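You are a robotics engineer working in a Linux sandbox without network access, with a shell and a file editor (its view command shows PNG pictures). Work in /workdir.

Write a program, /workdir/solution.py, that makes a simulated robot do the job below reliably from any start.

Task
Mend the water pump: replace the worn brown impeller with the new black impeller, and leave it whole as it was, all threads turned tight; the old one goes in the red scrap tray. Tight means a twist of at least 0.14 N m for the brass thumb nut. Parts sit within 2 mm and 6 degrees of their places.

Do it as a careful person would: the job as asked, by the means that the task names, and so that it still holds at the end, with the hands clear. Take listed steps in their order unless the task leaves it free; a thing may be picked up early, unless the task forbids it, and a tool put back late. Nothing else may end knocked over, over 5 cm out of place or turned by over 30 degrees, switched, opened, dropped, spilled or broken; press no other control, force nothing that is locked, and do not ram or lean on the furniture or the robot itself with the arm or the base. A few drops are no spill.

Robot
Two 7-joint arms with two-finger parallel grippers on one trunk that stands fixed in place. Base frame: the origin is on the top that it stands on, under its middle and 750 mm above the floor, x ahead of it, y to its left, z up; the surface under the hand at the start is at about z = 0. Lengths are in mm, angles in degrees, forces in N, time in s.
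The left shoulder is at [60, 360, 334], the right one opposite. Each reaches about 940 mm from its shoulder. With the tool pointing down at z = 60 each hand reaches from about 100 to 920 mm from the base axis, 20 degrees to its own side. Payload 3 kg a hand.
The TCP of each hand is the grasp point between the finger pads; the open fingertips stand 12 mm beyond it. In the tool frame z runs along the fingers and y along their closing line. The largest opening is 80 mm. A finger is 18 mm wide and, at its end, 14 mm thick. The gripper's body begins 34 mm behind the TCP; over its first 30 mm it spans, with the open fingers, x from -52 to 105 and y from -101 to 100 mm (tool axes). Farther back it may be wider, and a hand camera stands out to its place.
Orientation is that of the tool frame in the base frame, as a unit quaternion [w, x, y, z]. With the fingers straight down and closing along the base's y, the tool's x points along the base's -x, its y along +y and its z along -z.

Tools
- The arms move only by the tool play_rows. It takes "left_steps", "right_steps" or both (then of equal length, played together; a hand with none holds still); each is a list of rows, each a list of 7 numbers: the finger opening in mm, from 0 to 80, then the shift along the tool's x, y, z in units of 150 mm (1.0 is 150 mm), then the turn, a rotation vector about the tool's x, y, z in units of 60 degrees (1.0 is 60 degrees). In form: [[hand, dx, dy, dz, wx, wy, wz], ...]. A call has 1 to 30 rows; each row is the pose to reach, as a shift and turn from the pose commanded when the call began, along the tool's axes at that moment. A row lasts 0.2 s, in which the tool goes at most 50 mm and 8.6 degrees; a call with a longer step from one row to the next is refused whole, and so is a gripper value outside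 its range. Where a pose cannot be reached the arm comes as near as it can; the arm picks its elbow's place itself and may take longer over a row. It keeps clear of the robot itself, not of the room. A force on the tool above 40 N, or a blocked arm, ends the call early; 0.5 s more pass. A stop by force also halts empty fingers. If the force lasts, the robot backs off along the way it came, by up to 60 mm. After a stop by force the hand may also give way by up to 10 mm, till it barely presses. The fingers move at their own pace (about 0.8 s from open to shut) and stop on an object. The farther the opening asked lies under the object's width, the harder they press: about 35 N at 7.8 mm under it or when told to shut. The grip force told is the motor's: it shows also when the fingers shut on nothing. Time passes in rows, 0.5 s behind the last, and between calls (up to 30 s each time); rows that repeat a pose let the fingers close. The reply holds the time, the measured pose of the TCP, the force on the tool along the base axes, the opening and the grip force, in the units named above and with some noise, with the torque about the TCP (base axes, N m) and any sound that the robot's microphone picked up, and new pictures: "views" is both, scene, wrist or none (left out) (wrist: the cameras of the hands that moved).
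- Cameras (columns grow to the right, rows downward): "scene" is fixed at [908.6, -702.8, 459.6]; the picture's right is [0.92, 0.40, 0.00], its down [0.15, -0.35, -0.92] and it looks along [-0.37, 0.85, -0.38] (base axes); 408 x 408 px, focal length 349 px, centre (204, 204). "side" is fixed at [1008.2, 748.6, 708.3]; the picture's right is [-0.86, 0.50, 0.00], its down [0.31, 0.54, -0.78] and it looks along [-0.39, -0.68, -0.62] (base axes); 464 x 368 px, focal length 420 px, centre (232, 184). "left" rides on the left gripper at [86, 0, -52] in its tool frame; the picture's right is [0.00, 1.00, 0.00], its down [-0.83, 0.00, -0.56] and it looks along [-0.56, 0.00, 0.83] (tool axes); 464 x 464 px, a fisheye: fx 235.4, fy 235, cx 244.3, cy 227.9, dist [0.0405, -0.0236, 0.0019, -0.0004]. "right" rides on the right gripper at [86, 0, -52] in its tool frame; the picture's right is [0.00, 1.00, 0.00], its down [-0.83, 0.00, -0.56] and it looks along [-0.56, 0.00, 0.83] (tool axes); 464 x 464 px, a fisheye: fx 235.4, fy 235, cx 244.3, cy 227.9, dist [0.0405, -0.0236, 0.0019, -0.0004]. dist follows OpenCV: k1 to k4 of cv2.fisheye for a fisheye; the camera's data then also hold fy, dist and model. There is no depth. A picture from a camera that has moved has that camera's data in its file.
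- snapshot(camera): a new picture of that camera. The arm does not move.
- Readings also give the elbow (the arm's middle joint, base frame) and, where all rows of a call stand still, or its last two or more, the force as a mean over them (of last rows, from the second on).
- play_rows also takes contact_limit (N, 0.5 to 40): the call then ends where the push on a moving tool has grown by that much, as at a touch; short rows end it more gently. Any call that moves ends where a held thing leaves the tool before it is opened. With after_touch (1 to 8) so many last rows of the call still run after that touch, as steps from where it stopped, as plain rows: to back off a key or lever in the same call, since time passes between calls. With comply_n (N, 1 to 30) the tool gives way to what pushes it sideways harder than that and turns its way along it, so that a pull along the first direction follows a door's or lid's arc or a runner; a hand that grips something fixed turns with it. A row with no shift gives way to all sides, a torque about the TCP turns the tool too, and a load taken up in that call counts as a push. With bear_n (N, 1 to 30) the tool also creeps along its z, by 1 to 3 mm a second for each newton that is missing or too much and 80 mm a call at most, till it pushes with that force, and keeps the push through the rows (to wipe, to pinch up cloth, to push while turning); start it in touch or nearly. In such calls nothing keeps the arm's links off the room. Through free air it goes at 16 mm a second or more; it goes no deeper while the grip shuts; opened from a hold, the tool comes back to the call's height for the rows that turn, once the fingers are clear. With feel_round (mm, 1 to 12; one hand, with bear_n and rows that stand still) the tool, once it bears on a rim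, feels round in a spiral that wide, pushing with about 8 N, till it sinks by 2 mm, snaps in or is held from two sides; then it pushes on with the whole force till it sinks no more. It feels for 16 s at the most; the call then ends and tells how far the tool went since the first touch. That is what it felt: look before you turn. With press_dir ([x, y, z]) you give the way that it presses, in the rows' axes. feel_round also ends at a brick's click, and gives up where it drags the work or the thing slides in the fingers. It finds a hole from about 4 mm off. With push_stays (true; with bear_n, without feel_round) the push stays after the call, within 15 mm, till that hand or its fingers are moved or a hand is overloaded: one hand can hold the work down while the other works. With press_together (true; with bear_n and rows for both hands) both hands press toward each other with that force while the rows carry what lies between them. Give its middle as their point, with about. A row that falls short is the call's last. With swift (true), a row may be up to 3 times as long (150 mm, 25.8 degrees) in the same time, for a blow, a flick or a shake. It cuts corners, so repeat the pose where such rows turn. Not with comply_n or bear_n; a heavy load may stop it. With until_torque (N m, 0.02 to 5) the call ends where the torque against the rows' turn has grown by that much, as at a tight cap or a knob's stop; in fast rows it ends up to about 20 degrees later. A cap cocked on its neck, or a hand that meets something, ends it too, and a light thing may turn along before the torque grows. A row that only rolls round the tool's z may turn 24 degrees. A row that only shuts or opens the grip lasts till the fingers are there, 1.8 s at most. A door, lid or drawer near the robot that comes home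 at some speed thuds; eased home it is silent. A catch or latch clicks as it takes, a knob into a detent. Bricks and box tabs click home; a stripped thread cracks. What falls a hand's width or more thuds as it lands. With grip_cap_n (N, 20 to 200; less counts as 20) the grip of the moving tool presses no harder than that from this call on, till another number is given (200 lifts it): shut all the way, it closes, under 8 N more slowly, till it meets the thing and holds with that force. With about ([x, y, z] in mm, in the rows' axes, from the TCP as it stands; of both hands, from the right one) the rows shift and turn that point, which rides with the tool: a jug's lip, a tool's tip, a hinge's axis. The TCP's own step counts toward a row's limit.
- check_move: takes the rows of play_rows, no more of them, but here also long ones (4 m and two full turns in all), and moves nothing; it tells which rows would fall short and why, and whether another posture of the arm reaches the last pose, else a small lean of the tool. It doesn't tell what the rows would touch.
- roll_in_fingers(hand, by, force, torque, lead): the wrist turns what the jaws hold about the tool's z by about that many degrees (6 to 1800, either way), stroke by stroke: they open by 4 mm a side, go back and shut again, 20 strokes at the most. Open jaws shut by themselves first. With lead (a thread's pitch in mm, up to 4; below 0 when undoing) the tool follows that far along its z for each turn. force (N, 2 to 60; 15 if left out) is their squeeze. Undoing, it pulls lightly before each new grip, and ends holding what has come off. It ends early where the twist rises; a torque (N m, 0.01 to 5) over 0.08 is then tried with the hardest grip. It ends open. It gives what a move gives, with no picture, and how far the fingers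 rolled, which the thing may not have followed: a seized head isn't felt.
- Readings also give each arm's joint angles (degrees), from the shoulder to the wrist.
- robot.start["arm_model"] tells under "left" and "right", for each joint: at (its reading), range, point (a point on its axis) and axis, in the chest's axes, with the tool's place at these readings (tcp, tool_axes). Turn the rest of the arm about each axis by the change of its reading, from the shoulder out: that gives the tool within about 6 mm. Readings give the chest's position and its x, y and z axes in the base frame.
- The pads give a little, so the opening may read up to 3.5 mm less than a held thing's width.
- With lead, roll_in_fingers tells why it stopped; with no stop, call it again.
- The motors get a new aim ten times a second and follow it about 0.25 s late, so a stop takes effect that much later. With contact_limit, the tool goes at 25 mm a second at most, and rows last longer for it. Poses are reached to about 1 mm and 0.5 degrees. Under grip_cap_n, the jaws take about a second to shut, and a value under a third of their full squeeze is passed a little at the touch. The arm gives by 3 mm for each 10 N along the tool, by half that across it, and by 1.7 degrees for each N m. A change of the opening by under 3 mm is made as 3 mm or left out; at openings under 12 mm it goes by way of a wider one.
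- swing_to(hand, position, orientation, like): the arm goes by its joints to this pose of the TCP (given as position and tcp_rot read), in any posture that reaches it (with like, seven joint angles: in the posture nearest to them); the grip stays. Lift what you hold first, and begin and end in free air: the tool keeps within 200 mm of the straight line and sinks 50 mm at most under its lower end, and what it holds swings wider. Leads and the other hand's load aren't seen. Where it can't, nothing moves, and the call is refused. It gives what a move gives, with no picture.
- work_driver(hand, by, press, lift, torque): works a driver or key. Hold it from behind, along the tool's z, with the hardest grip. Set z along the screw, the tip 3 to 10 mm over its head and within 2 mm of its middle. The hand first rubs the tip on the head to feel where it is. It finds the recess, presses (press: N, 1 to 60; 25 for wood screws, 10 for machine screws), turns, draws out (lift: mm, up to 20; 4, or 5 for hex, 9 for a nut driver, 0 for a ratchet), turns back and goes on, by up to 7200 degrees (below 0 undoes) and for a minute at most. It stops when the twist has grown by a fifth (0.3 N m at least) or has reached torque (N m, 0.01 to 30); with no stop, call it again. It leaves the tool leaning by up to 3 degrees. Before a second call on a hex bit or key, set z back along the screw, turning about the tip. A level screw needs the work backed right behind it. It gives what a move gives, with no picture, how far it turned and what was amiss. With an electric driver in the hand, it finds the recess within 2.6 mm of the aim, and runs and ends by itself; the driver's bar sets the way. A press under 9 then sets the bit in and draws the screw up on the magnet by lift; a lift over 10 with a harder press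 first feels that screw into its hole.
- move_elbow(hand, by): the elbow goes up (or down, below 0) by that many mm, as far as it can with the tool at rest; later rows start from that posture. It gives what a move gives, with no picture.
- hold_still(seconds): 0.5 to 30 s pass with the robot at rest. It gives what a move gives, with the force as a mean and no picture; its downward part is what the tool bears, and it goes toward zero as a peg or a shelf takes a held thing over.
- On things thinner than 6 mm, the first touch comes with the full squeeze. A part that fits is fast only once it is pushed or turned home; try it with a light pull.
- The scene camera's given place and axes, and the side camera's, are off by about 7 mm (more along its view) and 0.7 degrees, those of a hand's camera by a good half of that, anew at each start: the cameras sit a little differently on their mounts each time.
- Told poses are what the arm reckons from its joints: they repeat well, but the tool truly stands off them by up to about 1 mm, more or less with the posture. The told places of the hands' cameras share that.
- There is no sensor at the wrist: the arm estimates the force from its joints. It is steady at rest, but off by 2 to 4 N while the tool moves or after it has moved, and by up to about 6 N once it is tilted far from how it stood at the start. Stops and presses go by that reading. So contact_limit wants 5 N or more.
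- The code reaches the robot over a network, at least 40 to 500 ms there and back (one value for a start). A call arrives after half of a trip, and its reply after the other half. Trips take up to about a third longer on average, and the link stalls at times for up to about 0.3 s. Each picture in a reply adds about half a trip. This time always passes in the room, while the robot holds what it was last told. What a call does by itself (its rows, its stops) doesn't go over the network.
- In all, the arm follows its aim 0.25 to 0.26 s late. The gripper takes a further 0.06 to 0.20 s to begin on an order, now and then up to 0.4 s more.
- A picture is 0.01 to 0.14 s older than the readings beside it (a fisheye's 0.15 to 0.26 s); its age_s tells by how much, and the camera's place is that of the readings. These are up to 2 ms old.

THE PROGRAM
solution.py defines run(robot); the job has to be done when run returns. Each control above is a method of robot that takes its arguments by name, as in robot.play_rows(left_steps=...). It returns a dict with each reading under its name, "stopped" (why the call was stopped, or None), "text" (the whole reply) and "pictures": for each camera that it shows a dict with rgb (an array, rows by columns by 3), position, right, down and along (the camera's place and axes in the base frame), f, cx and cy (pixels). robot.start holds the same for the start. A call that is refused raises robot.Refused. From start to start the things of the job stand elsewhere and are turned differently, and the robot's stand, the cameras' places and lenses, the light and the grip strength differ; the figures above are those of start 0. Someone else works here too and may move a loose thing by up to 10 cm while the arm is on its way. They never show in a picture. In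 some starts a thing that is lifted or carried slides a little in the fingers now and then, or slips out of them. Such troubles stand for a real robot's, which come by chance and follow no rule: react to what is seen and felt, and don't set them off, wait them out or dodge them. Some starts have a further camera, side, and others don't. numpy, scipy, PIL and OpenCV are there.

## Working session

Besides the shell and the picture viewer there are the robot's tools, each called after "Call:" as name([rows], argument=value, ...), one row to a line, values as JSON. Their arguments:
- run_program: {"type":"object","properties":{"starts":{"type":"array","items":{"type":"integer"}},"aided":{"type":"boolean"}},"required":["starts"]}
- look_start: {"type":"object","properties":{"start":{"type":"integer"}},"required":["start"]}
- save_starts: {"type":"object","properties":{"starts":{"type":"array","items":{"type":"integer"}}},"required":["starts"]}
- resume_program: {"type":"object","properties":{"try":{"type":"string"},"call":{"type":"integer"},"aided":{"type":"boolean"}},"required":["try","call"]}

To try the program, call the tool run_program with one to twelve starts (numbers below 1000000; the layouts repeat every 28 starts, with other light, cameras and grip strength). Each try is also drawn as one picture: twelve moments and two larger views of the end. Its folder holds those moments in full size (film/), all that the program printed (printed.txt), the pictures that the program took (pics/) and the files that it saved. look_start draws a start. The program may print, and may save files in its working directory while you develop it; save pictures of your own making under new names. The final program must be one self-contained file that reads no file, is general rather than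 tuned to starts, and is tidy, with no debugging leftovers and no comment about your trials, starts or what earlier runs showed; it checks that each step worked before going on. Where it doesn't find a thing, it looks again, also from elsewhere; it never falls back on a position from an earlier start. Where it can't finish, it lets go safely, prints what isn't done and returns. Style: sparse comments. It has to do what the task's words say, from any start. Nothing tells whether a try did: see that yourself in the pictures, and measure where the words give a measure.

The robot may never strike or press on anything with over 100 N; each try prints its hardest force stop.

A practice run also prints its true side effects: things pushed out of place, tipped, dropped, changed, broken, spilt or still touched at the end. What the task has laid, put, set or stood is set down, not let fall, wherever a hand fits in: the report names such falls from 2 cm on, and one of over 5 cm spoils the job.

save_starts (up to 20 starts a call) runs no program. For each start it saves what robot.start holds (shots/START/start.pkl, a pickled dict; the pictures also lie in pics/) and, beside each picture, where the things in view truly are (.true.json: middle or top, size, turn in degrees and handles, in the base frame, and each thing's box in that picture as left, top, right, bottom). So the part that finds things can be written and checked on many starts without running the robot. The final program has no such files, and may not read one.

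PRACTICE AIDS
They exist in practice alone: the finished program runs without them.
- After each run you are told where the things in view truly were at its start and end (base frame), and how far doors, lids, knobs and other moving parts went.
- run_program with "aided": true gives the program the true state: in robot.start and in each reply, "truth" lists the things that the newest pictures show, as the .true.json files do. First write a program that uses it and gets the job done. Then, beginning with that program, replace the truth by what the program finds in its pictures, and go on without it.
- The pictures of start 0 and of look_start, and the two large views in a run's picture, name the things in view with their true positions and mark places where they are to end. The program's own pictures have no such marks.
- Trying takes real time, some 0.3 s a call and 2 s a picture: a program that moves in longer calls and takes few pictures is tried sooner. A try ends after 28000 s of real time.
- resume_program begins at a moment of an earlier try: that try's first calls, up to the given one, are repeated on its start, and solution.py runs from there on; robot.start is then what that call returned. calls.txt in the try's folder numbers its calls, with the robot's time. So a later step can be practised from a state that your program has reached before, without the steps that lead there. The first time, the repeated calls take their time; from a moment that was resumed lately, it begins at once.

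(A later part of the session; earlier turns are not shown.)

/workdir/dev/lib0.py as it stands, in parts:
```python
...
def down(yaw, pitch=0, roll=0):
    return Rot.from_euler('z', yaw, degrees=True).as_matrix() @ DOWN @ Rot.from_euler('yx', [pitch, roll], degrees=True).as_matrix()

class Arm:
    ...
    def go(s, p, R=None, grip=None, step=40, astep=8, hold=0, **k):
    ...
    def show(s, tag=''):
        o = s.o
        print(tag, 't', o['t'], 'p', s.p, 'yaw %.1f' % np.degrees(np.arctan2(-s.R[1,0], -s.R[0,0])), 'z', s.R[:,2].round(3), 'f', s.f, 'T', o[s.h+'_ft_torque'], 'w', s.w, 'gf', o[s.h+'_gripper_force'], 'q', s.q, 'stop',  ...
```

```bash
cd /workdir; ls -R runs/003_start0 | head -80; cat runs/003_start0/calls.txt | head -20; head -30 runs/003_start0/printed.txt
```

```text
runs/003_start0:
calls.txt
film
film.png
pics
printed.txt
solution.py

runs/003_start0/film:
00_0s.png
01_6s.png
02_6s.png
03_13s.png
04_18s.png
05_18s.png
06_23s.png
07_23s.png
08_29s.png
09_34s.png
10_34s.png
11_39s.png

runs/003_start0/pics:
000_left.json
000_left.png
000_right.json
000_right.png
000_scene.json
000_scene.png
000_side.json
000_side.png
004_right.json
004_right.png
006_right.json
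006_right.png
008_right.json
008_right.png
011_right.json
011_right.png
013_right.json
013_right.png
016_right.json
016_right.png
018_right.json
018_right.png
020_right.json
020_right.png
023_right.json
023_right.png
026_right.json
026_right.png
028_right.json
028_right.png
031_right.json
031_right.png
033_right.json
033_right.png
035_right.json
035_right.png
1 3.2 s play_rows
2 6.5 s play_rows
3 6.8 s snapshot
4 8.6 s play_rows
5 9.0 s snapshot
6 10.6 s play_rows
7 11.0 s snapshot
8 12.6 s play_rows
9 13.0 s snapshot
10 15.3 s play_rows
11 15.7 s snapshot
12 17.6 s play_rows
13 18.0 s snapshot
14 20.0 s play_rows
15 20.4 s snapshot
16 22.6 s play_rows
17 23.0 s snapshot
18 26.4 s play_rows
19 26.7 s snapshot
20 29.1 s play_rows
 t 3.2 p [484.6 -28.1 300.2] yaw 89.9 z [-0.    -0.003 -1.   ] f [-1.6  1.6 -1.1] T [-0.14, -0.12, 0.11] w 80.1 gf 0.0 q [32.7, 0.4, 5.4, 122.9, -0.1, 56.7, -51.8] stop None
leaf t 6.5 p [ 419.4 -100.6  290.3] yaw -179.7 z [ 0.002  0.008 -1.   ] f [ 0.5  0.9 -0.5] T [-0.15, 0.05, 0.01] w 80.1 gf 0.1 q [36.1, -15.1, -0.4, 141.9, 0.3, 52.9, -144.7] stop None
dict_keys(['stopped', 'text', 'taken', 'truth', 'pictures']) taken
leaf2 t 8.6 p [ 379.8 -119.3  249.6] yaw 179.7 z [-0.424  0.003 -0.906] f [ 1.9 -0.1  0.3] T [0.0, 0.14, 0.0] w 80.1 gf 0.1 q [36.4, -6.5, -5.0, 137.0, 13.0, 71.6, -154.7] stop None
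leaf3 t 10.6 p [3.797e+02 2.000e-01 2.486e+02] yaw -179.9 z [-0.425 -0.011 -0.905] f [ 0.6 -0.3 -0.9] T [0.05, 0.06, 0.03] w 80.1 gf 0.1 q [41.3, 5.3, 1.2, 123.0, 17.0, 71.9, -145.9] stop None
leaf4 t 12.6 p [381.5  99.7 250.7] yaw 179.6 z [-0.422  0.006 -0.907] f [ 0.6 -1.  -1.7] T [0.02, 0.08, -0.07] w 80.1 gf 0.0 q [47.4, 16.2, 1.8, 108.1, 19.1, 73.3, -138.8] stop None
leaf5 t 15.3 p [ 330.  -120.5  270. ] yaw -179.9 z [-0.171  0.002 -0.985] f [ 1.1  1.2 -0.8] T [-0.17, 0.16, 0.02] w 80.1 gf 0.2 q [40.6, -24.0, -1.7, 151.7, 6.5, 60.1, -144.6] stop None
leaf6 t 17.6 p [329.7  20.4 269.3] yaw -179.9 z [-0.173 -0.002 -0.985] f [-0.9  0.9  1.7] T [-0.1, -0.08, 0.0] w 80.1 gf 0.0 q [46.3, -6.1, 5.7, 134.3, 9.9, 58.4, -133.8] stop None
pump t 20.0 p [440.1 136.6 201. ] yaw -180.0 z [-0.004 -0.    -1.   ] f [ 0.2 -0.6  0.5] T [-0.01, 0.03, 0.02] w 80.1 gf 0.1 q [47.4, 21.8, 5.5, 109.1, -2.5, 49.3, -125.8] stop None
pump t 22.6 p [440.5 137.  159.7] yaw 138.7 z [ 0.004 -0.001 -1.   ] f [0.  0.3 0.6] T [-0.09, -0.01, 0.05] w 80.1 gf 0.0 q [55.0, 25.5, -2.5, 110.3, 1.3, 44.2, -86.9] stop None
pump t 26.4 p [439.9 137.6 160. ] yaw 49.0 z [ 0.002  0.005 -1.   ] f [ 1.   1.1 -2.6] T [-0.14, 0.08, 0.0] w 80.1 gf 0.1 q [68.2, 26.4, -16.6, 110.2, 10.5, 44.5, -3.2] stop None
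pump t 29.1 p [439.7 137.2 160.2] yaw 0.3 z [-0.004 -0.    -1.   ] f [ 0.3  1.9 -0.2] T [-0.34, 0.03, 0.03] w 80.1 gf 0.0 q [76.3, 28.0, -25.4, 109.6, 16.4, 46.0, 41.7] stop None
pump t 30.9 p [499.9 136.2 159.1] yaw 0.1 z [-0.006 -0.002 -1.   ] f [ 0.1 -1.   0.8] T [0.06, -0.04, -0.05] w 80.1 gf 0.1 q [69.9, 34.0, -24.5, 100.0, 17.8, 50.2, 37.4] stop None
imp t 34.2 p [ 694.7 -199.6  152.1] yaw -0.1 z [ 0.006 -0.    -1.   ] f [-0.8 -0.1 -0.5] T [-0.05, -0.07, 0.03] w 80.1 gf 0.0 q [41.2, 34.6, -30.2, 102.5, 22.3, 48.6, 0.5] stop None
imp t 36.2 p [ 695.4 -198.5   70.8] yaw -0.1 z [ 0.002 -0.004 -1.   ] f [-0.7 -0.4 -2.2] T [-0.12, -0.03, -0.01] w 80.1 gf 0.0 q [39.0, 43.4, -26.9, 101.1, 27.3, 42.0, -2.2] stop None
imp t 38.0 p [ 759.8 -199.2   70.7] yaw 0.0 z [-0.002  0.004 -1.   ] f [-1.   0.1 -0.9] T [-0.05, -0.14, -0.03] w 80.1 gf 0.1 q [32.6, 52.7, -25.3, 82.9, 26.4, 50.3, -0.9] stop None
t: 38.0
left_position: [482.0, 436.5, 307.8]
left_tcp_rot: [0.0, 0.0, 1.0, 0.0]
left_force: [-0.8, 1.7, -0.8]
left_ft_torque: [-0.27, -0.08, 0.15]
left_gripper_width: 80.1
left_gripper_force: 0.0
left_joint angles: [-10.9, -18.9, 0.6, 142.7, 0.2, 56.1, -10.4]
left_elbow: [36.0, 355.1, 659.8]
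right_position: [759.8, -199.2, 70.7]
right_tcp_rot: [-0.001, 0.0, 1.0, 0.002]
right_force: [-1.0, 0.1, -0.9]
right_ft_torque: [-0.05, -0.14, -0.03]
right_gripper_width: 80.1
```

```bash
cd /workdir; cat > mos.py <<'E'
import sys,cv2,numpy as np,glob,os
# mos.py out cols scale files... [crop x0,y0,x1,y1 through env CROP]
out,cols,sc=sys.argv[1],int(sys.argv[2]),float(sys.argv[3]); fs=sys.argv[4:]
ims=[]
for f in fs:
    im=cv2.imread(f)
    if os.environ.get('CROP'):
        x0,y0,x1,y1=map(int,os.environ['CROP'].split(',')); im=im[y0:y1,x0:x1]
    if os.environ.get('GAMMA'):
        im=(255*(im/255.)**float(os.environ['GAMMA'])).astype(np.uint8)
    im=cv2.resize(im,None,fx=sc,fy=sc,interpolation=cv2.INTER_CUBIC if sc>1 else cv2.INTER_AREA)
    cv2.putText(im,os.path.basename(f)[:-4],(5,18),0,0.55,(0,255,255),1)
    ims.append(im)
h=max(i.shape[0] for i in ims); w=max(i.shape[1] for i in ims)
rows=(len(ims)+cols-1)//cols
M=np.zeros((rows*h,cols*w,3),np.uint8)
for k,i in enumerate(ims): M[k//cols*h:k//cols*h+i.shape[0],k%cols*w:k%cols*w+i.shape[1]]=i
cv2.imwrite(out,M)
E
P=runs/003_start0/pics; python3 mos.py tmp/a.png 2 2 $P/006_right.png $P/008_right.png $P/011_right.png $P/016_right.png; python3 mos.py tmp/b.png 2 2 $P/018_right.png $P/020_right.png $P/023_right.png $P/028_right.png;  python3 mos.py tmp/c.png 2 2 $P/031_right.png $P/033_right.png $P/035_right.png $P/013_right.png
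```

```text
(no output)
```

View /workdir/tmp/a.png

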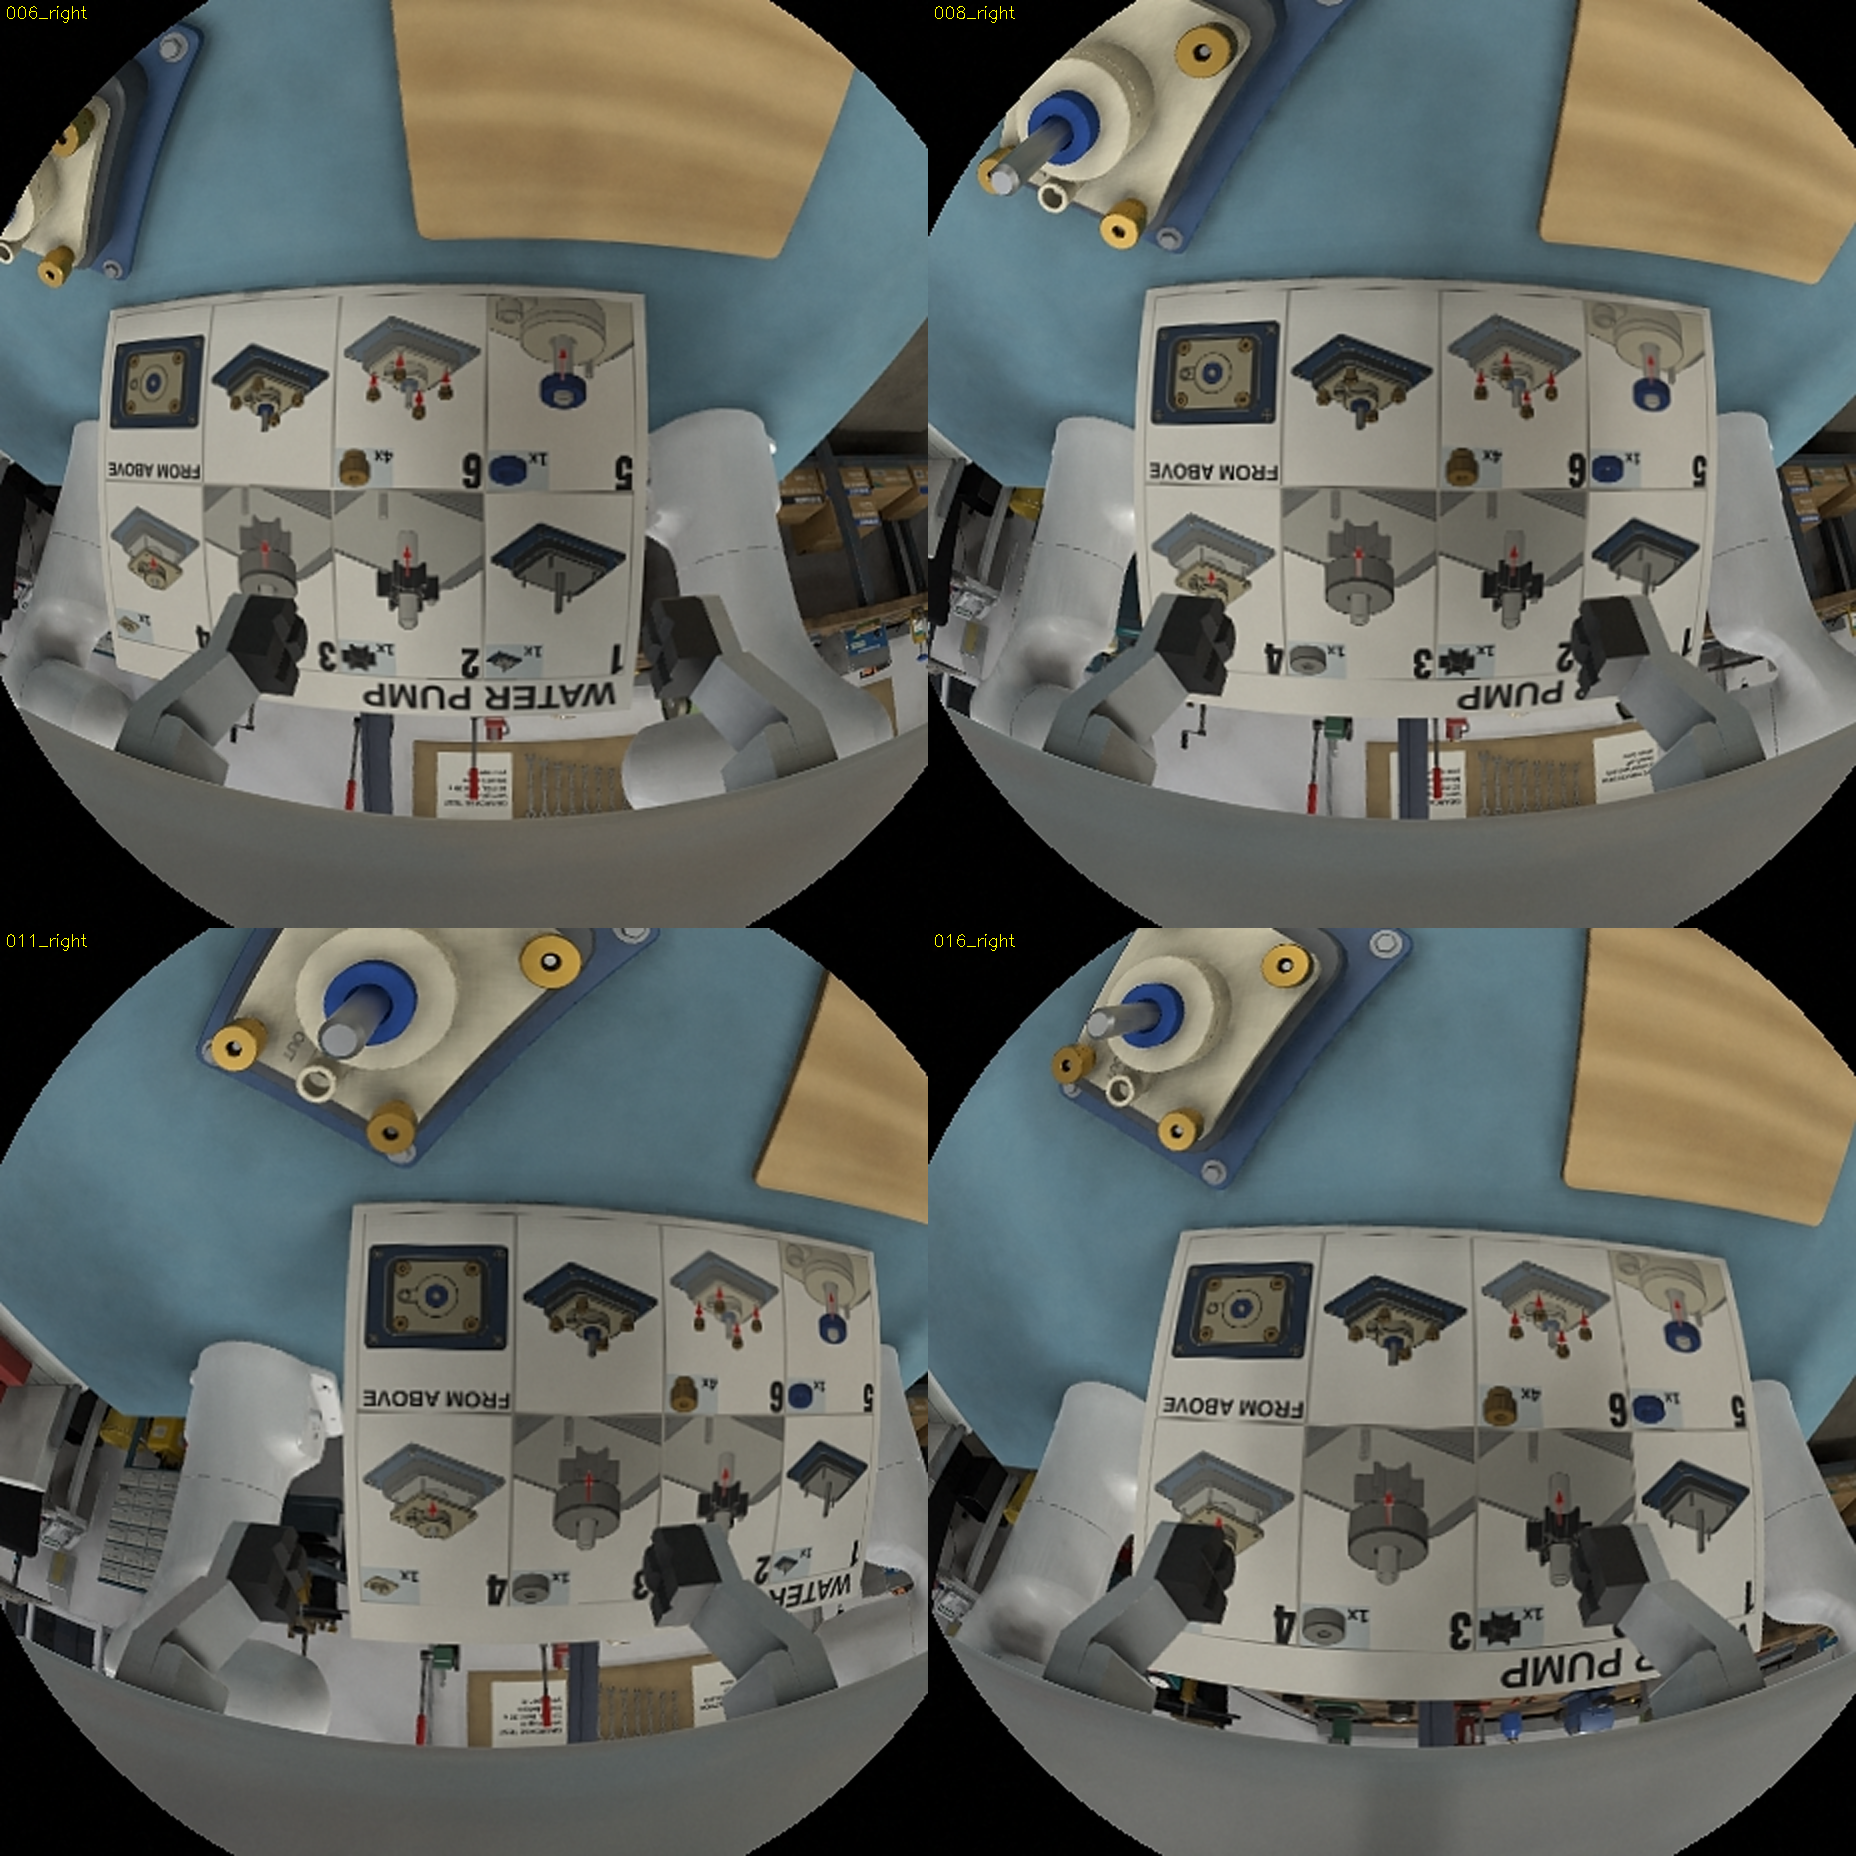

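View /workdir/tmp/b.png

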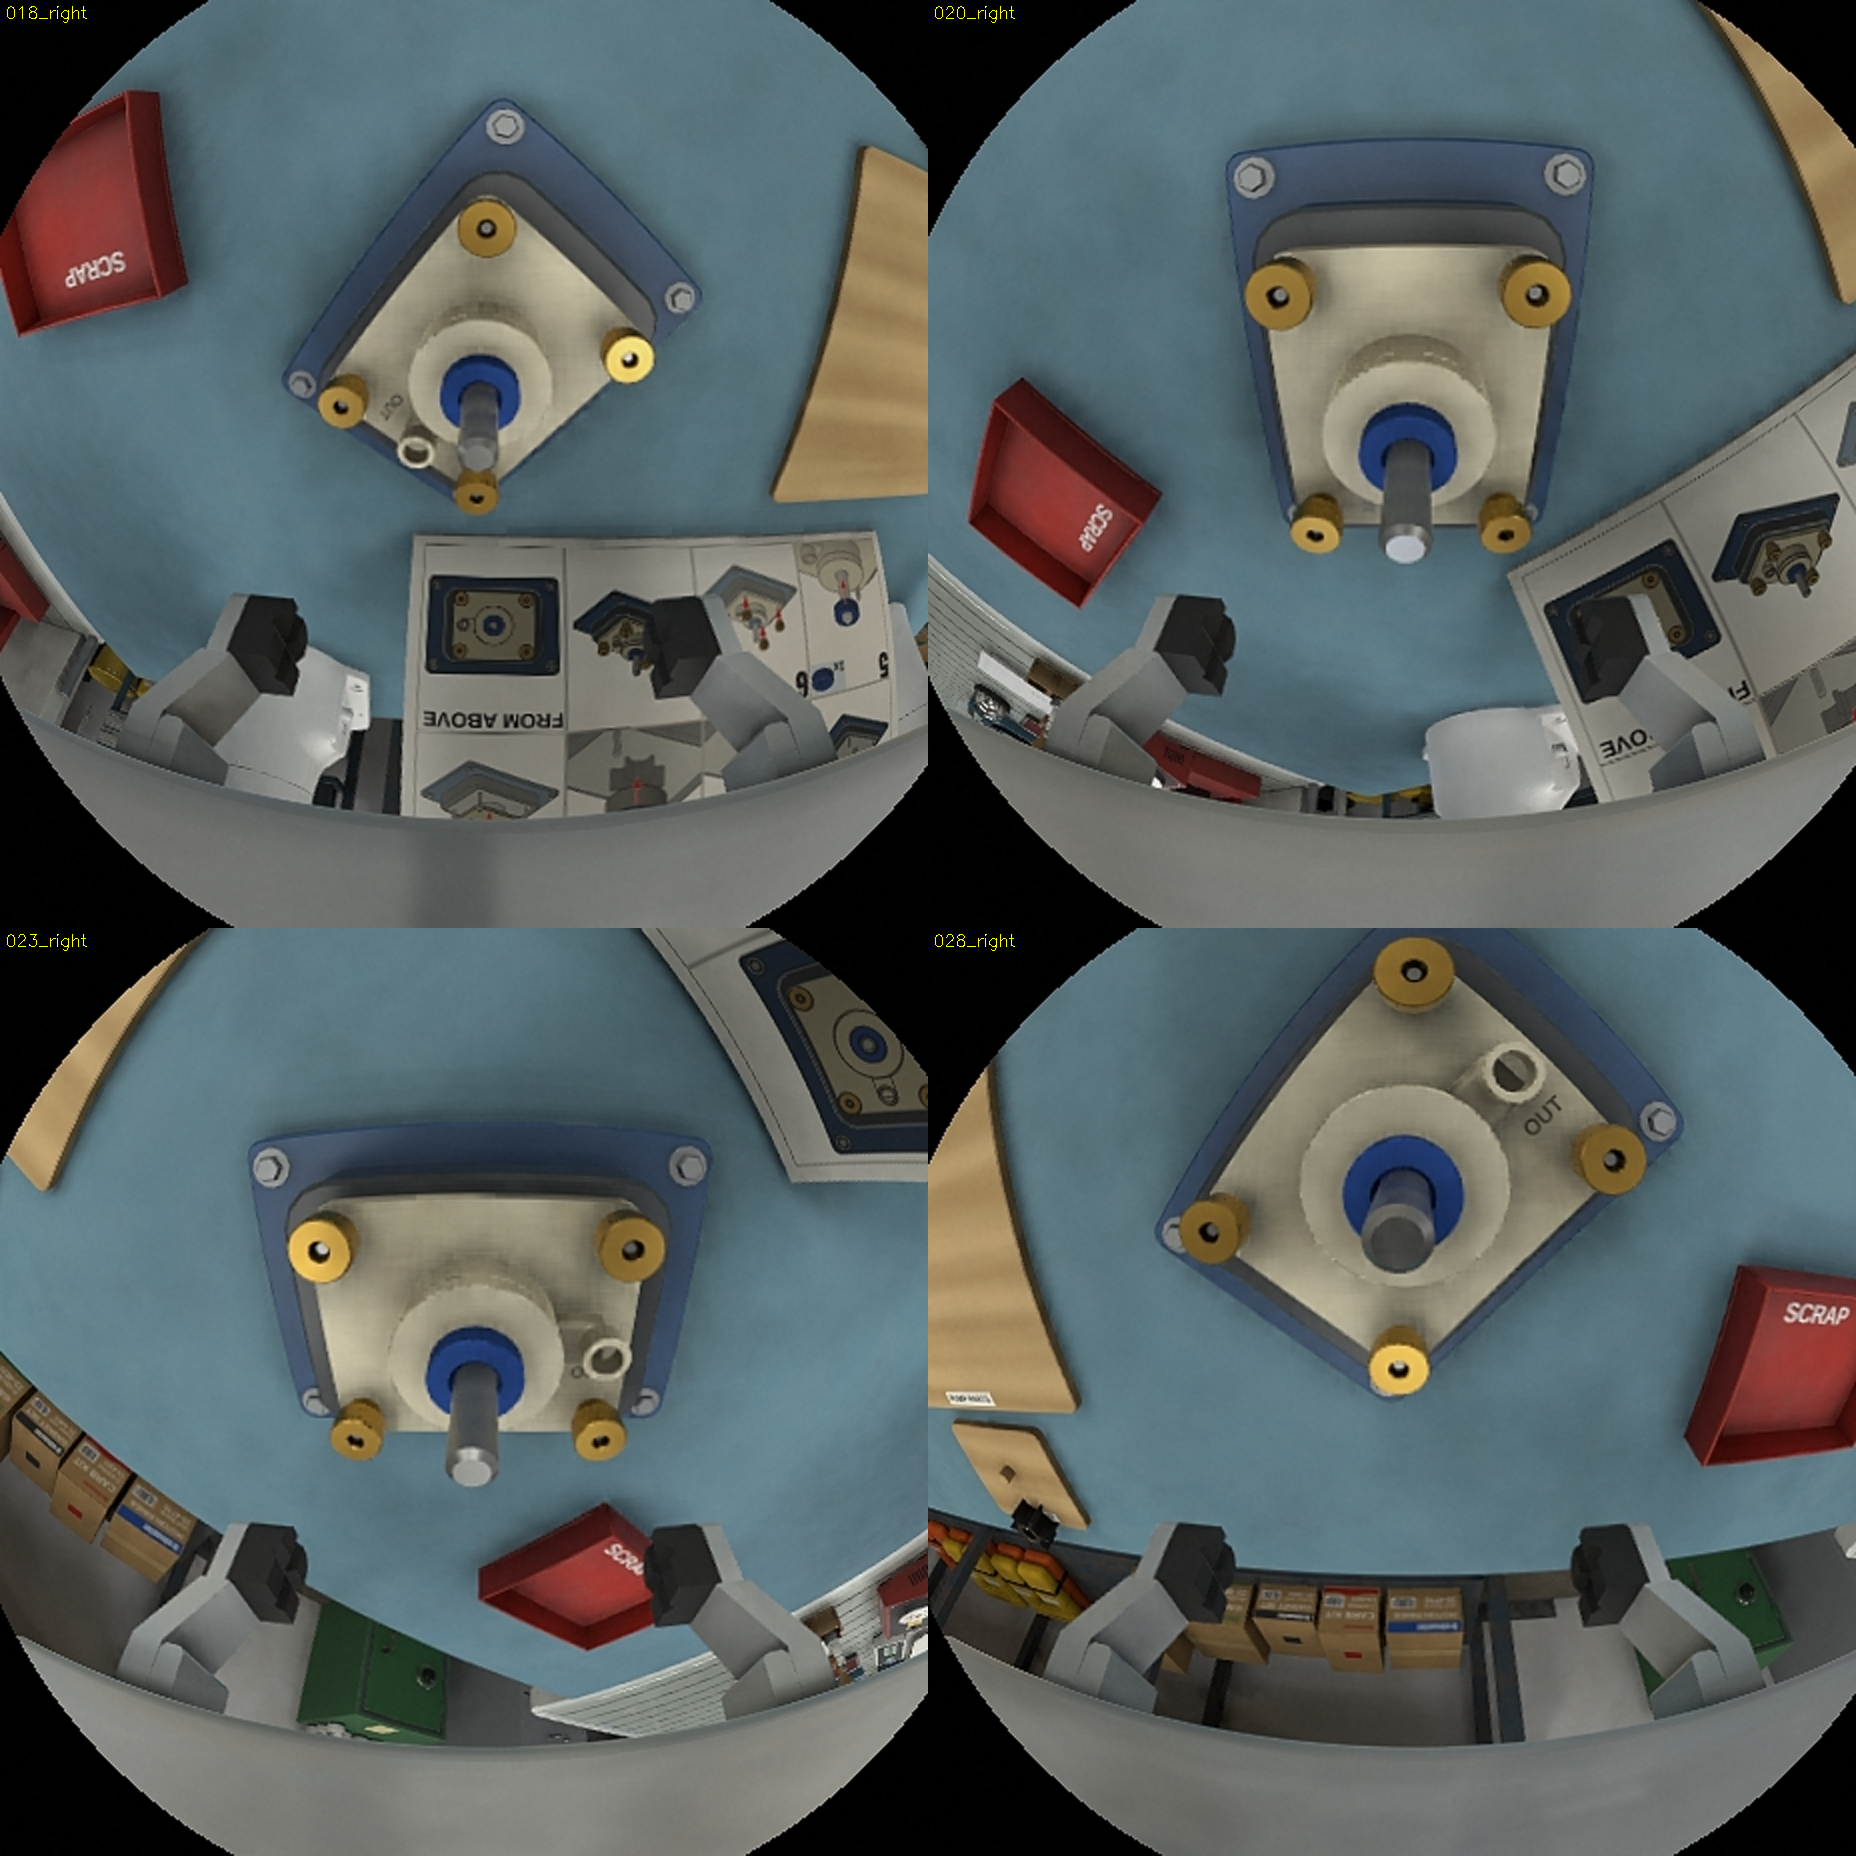

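View /workdir/tmp/c.png

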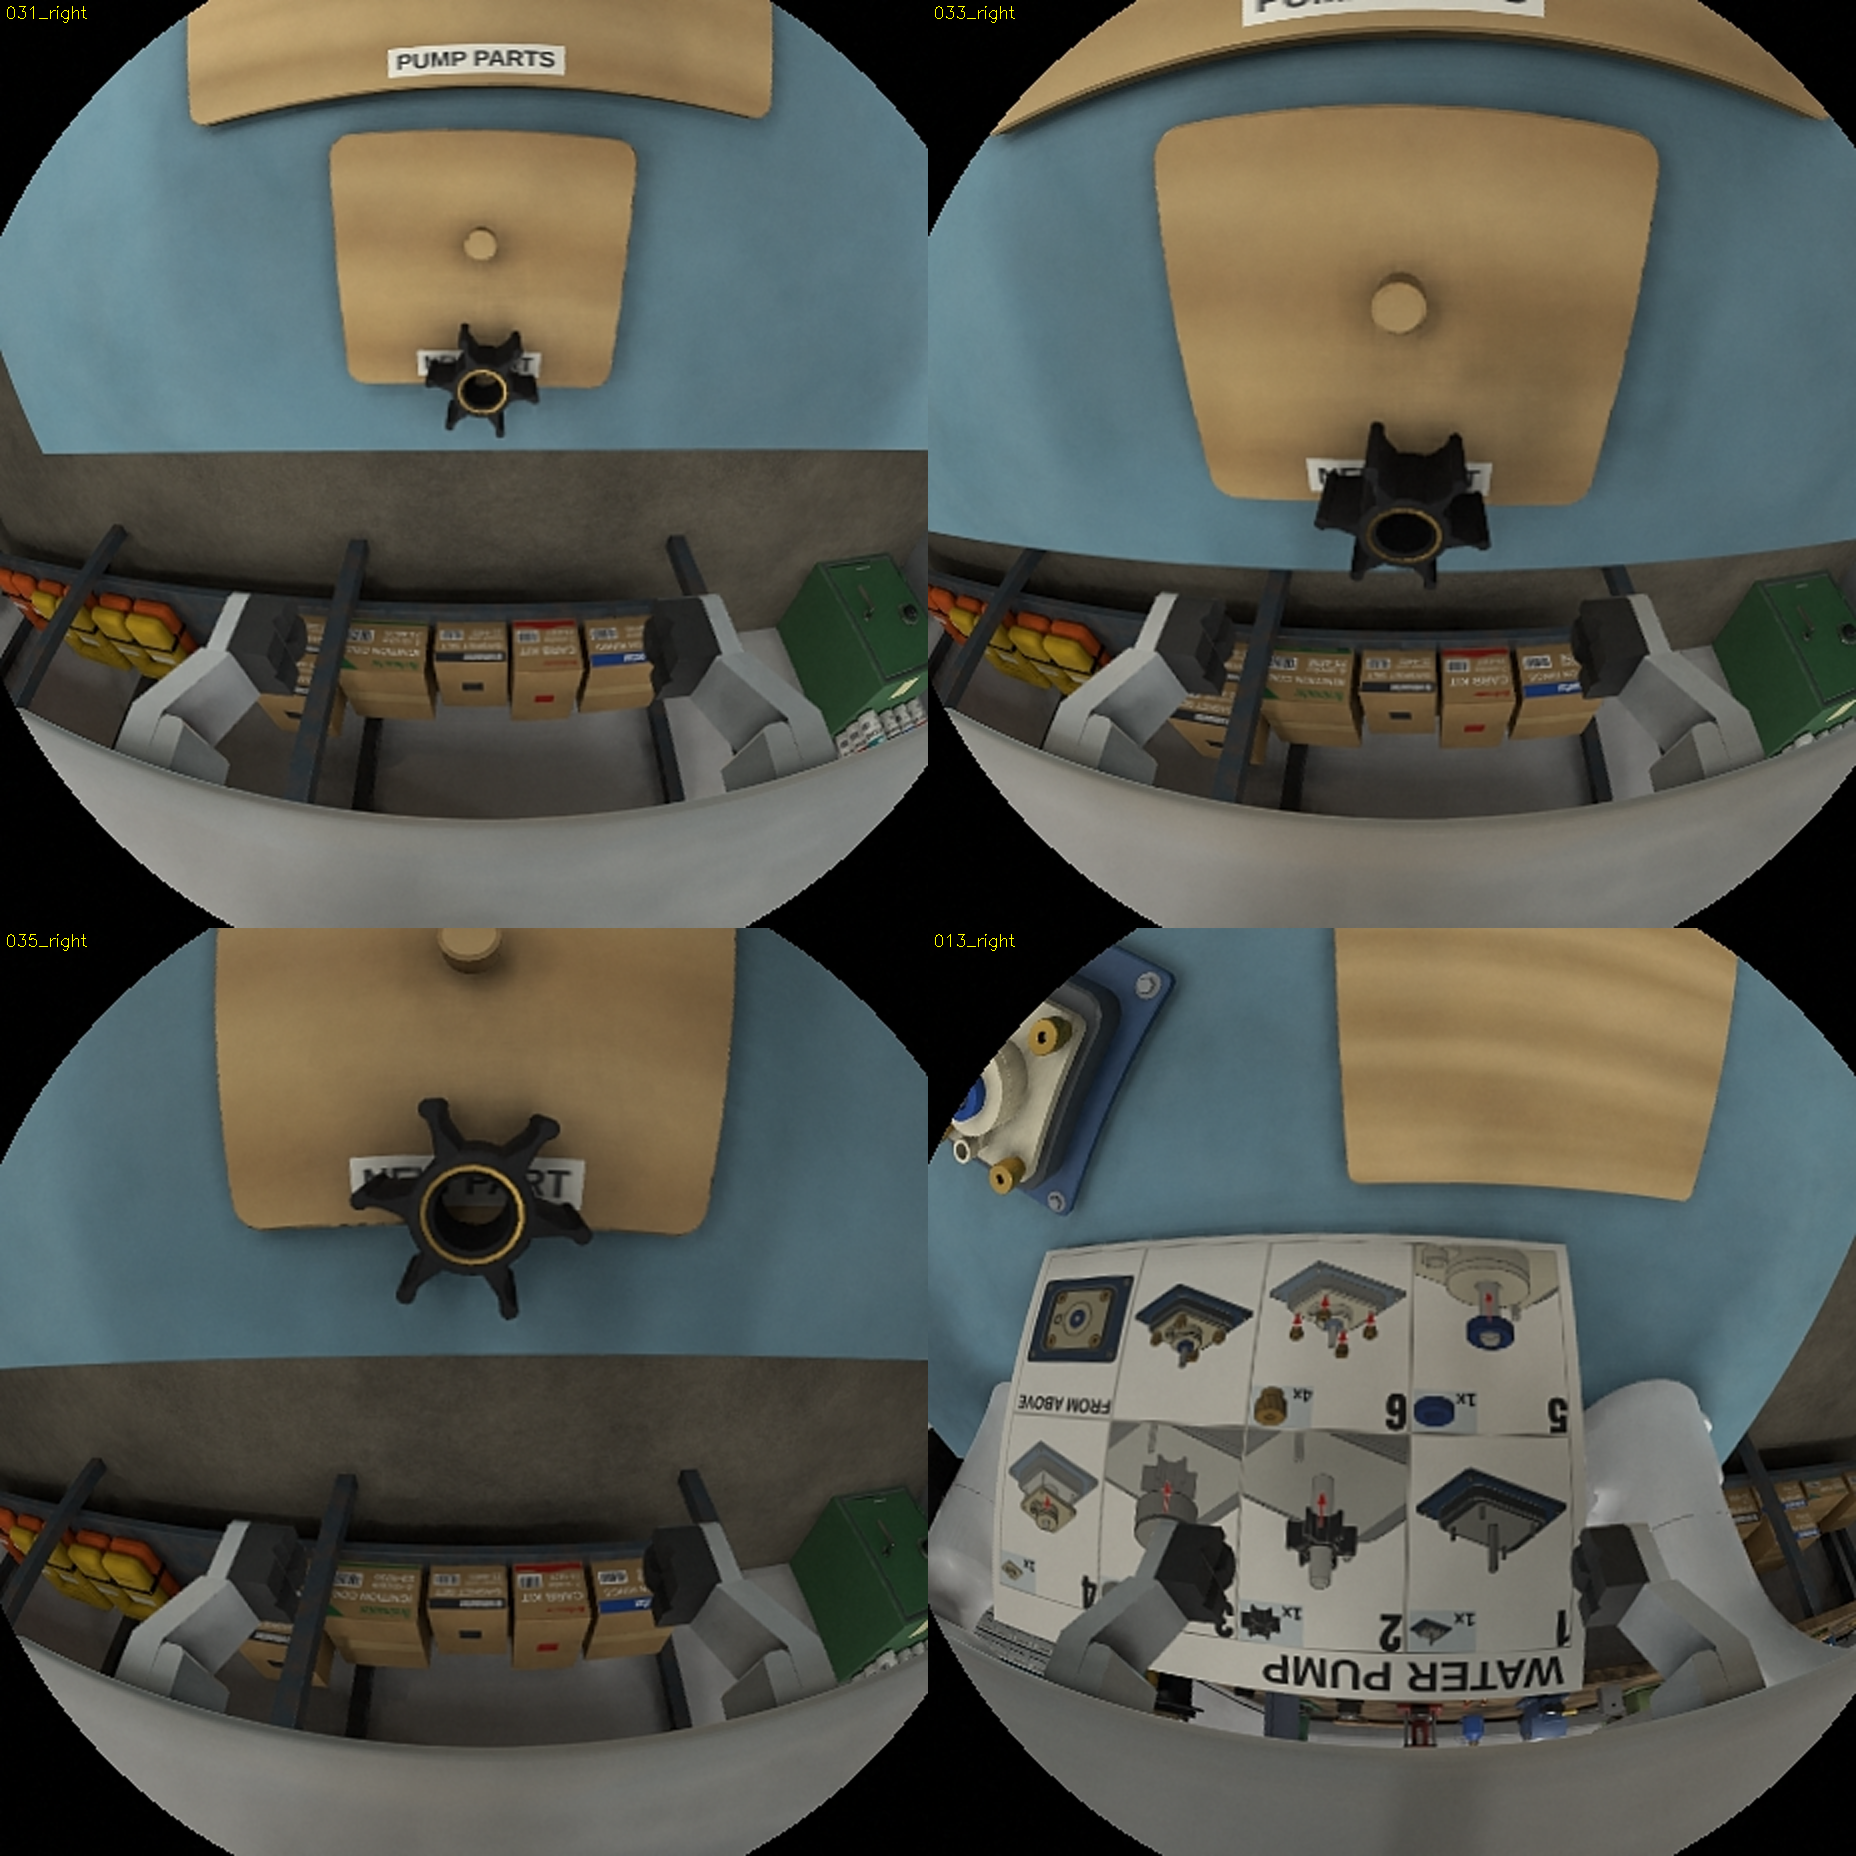

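```bash
cd /workdir; cat > dev/e2.py <<'E'
def run(robot):
    a = Arm(robot, 'right'); l = Arm(robot, 'left')
    def snap(tag):
        a.show(tag); l.show('  left'); o = robot.snapshot(camera='right'); return o
    l.go([520, 260, 330], down(0))
    a.go([520, -28, 330], down(90))
    a.go([520, 20, 330], down(90, -56)); snap('side')
    l.go([520, 260, 330], down(90)); snap('x+')
    l.go([520, 260, 330], down(0), grip=0, hold=3);  snap('side shut')
    l.go([520, 260, 330], down(-90), grip=22, hold=3); snap('x-')
    l.go([520, 260, 330], down(-45), grip=80, hold=3); snap('x-')
    l.go([520, 200, 330], down(-90, -60), grip=80, hold=3); snap('front')
    l.go([520, 180, 330], down(-90, -90), grip=80, hold=3); snap('front')
E
cat dev/lib0.py dev/e2.py > solution.py
```

```text
(no output)
```

Call:
run_program(starts=[0], aided=true)

```text
start 0: the program ran to its end; ended at 31 s after 16 calls; force stops 0; side effects: none; picture: runs/004_start0/film.png
truly, at the start (base frame, mm): water pump base middle [440.0, 137.0, 63.0], turned 139.0 degrees; black impeller middle [695.0, -199.0, 20.0], turned -130.0 degrees; cream pump housing middle [440.0, 137.0, 59.0], turned 139.0 degrees; blue slinger ring middle [440.0, 137.0, 81.0], turned 139.0 degrees; brass thumb nut middle [451.0, 74.0, 59.0], turned 139.0 degrees; brass thumb nut middle [376.0, 139.0, 59.0], turned 139.0 degrees; brass thumb nut middle [504.0, 134.0, 59.0], turned 139.0 degrees; brass thumb nut middle [428.0, 200.0, 59.0], turned 139.0 degrees; red scrap tray top [538.0, 387.0, 4.0], turned 91.0 degrees; red scrap tray middle [538.0, 387.0, 15.0], turned 91.0 degrees; pump board middle [445.0, -200.0, 5.0], turned 90.0 degrees; water pump leaflet middle [183.0, -18.0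, 133.0], turned 88.0 degrees; used spark plug middle [426.0, 745.0, 45.0], turned 0.0 degrees; used spark plug middle [390.0, 745.0, 45.0], turned 0.0 degrees; spark plug block middle [426.0, 745.0, 15.0], turned 0.0 degrees; new part board middle [648.0, -199.0, 11.0], turned 88.0 degrees
truly, at the end (base frame, mm): water pump base middle [440.0, 137.0, 63.0], turned 139.0 degrees; black impeller middle [695.0, -199.0, 20.0], turned -130.0 degrees; cream pump housing middle [440.0, 137.0, 59.0], turned 139.0 degrees; blue slinger ring middle [440.0, 137.0, 81.0], turned 139.0 degrees; brass thumb nut middle [451.0, 74.0, 59.0], turned 139.0 degrees; brass thumb nut middle [376.0, 139.0, 59.0], turned 139.0 degrees; brass thumb nut middle [504.0, 134.0, 59.0], turned 139.0 degrees; brass thumb nut middle [428.0, 200.0, 59.0], turned 139.0 degrees; red scrap tray top [538.0, 387.0, 4.0], turned 91.0 degrees; red scrap tray middle [538.0, 387.0, 15.0], turned 91.0 degrees; pump board middle [445.0, -200.0, 5.0], turned 90.0 degrees; new part board middle [648.0, -199.0, 11.0], turned 88.0 degrees; water pump leaflet middle [183.0, -18.0, 133.0], turned 88.0 degrees
20.4  19.8 330.2] yaw 90.2 z [ 0.007  0.832 -0.555] f [ 1.9 -0.3 -0.9] T [-0.09, 0.0, 0.23] w 80.1 gf 0.0 q [27.0, 1.3, 4.1, 127.1, 76.9, 46.6, -113.8] stop None
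  left t 1.9 p [520.2 259.4 329.5] yaw -0.0 z [ 0.     0.002 -1.   ] f [-0.4  1.  -0.7] T [-0.3, 0.05, -0.02] w 80.1 gf 0.0 q [-2.0, -13.2, 13.7, 133.3, 3.5, 59.6, 9.6] stop None
x+ t 7.6 p [520.4  19.8 330.2] yaw 90.2 z [ 0.007  0.832 -0.555] f [ 1.9 -0.3 -0.9] T [-0.09, 0.0, 0.23] w 80.1 gf 0.0 q [27.0, 1.3, 4.1, 127.1, 76.9, 46.6, -113.8] stop None
  left t 11.3 p [520.  260.4 330.1] yaw 90.2 z [ 0.001 -0.004 -1.   ] f [ 0.   1.4 -0.7] T [-0.24, 0.02, -0.07] w 80.1 gf 0.1 q [-10.8, -14.1, 21.9, 133.4, 6.3, 59.6, 97.5] stop None
side shut t 7.6 p [520.4  19.8 330.2] yaw 90.2 z [ 0.007  0.832 -0.555] f [ 1.9 -0.3 -0.9] T [-0.09, 0.0, 0.23] w 80.1 gf 0.0 q [27.0, 1.3, 4.1, 127.1, 76.9, 46.6, -113.8] stop None
  left t 15.7 p [519.6 260.3 330.3] yaw -0.2 z [-0.002  0.004 -1.   ] f [ 0.   1.3 -0.2] T [-0.29, -0.03, 0.06] w 0.0 gf 27.2 q [-0.9, -13.3, 12.6, 133.3, 3.2, 59.8, 9.6] stop None
x- t 7.6 p [520.4  19.8 330.2] yaw 90.2 z [ 0.007  0.832 -0.555] f [ 1.9 -0.3 -0.9] T [-0.09, 0.0, 0.23] w 80.1 gf 0.0 q [27.0, 1.3, 4.1, 127.1, 76.9, 46.6, -113.8] stop None
  left t 20.0 p [520.3 259.7 330.1] yaw -89.9 z [ 0.001  0.004 -1.   ] f [-0.1  1.6 -0.2] T [-0.35, -0.01, -0.01] w 21.9 gf 0.0 q [8.4, -12.9, 3.8, 133.4, 0.8, 59.5, -78.2] stop None
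x- t 7.6 p [520.4  19.8 330.2] yaw 90.2 z [ 0.007  0.832 -0.555] f [ 1.9 -0.3 -0.9] T [-0.09, 0.0, 0.23] w 80.1 gf 0.0 q [27.0, 1.3, 4.1, 127.1, 76.9, 46.6, -113.8] stop None
  left t 23.2 p [520.2 260.2 330.1] yaw -45.2 z [ 0.003 -0.008 -1.   ] f [ 0.1 -0.1 -0.3] T [-0.08, 0.08, -0.04] w 79.8 gf 0.0 q [4.2, -13.1, 7.6, 133.5, 2.4, 59.4, -34.8] stop None
front t 7.6 p [520.4  19.8 330.2] yaw 90.2 z [ 0.007  0.832 -0.555] f [ 1.9 -0.3 -0.9] T [-0.09, 0.0, 0.23] w 80.1 gf 0.0 q [27.0, 1.3, 4.1, 127.1, 76.9, 46.6, -113.8] stop None
  left t 27.2 p [519.9 199.9 330.4] yaw -89.2 z [ 0.004 -0.865 -0.502] f [-0.5  3.4  2.5] T [-0.08, 0.16, 0.18] w 79.8 gf 0.0 q [18.1, -8.3, -16.5, 137.6, 65.1, 68.4, -124.0] stop None
front t 7.6 p [520.4  19.8 330.2] yaw 90.2 z [ 0.007  0.832 -0.555] f [ 1.9 -0.3 -0.9] T [-0.09, 0.0, 0.23] w 80.1 gf 0.0 q [27.0, 1.3, 4.1, 127.1, 76.9, 46.6, -113.8] stop None
  left t 29.9 p [520.2 180.2 329.5] yaw -180.0 z [-0.008 -1.     0.   ] f [0.  4.2 2.2] T [0.13, 0.19, -0.01] w 79.8 gf 0.1 q [16.3, 3.6, -20.4, 137.6, 87.3, 93.6, -141.1] stop None
```

```bash
cd /workdir; P=runs/004_start0/pics; ls $P; F=$(ls $P/*_right.png | tail -n 7); CROP=60,40,420,400 python3 mos.py tmp/a.png 3 1.7 $F
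```

```text
000_left.json
000_left.png
000_right.json
000_right.png
000_scene.json
000_scene.png
000_side.json
000_side.png
005_right.json
005_right.png
008_right.json
008_right.png
010_right.json
010_right.png
013_right.json
013_right.png
015_right.json
015_right.png
018_right.json
018_right.png
020_right.json
020_right.png
```

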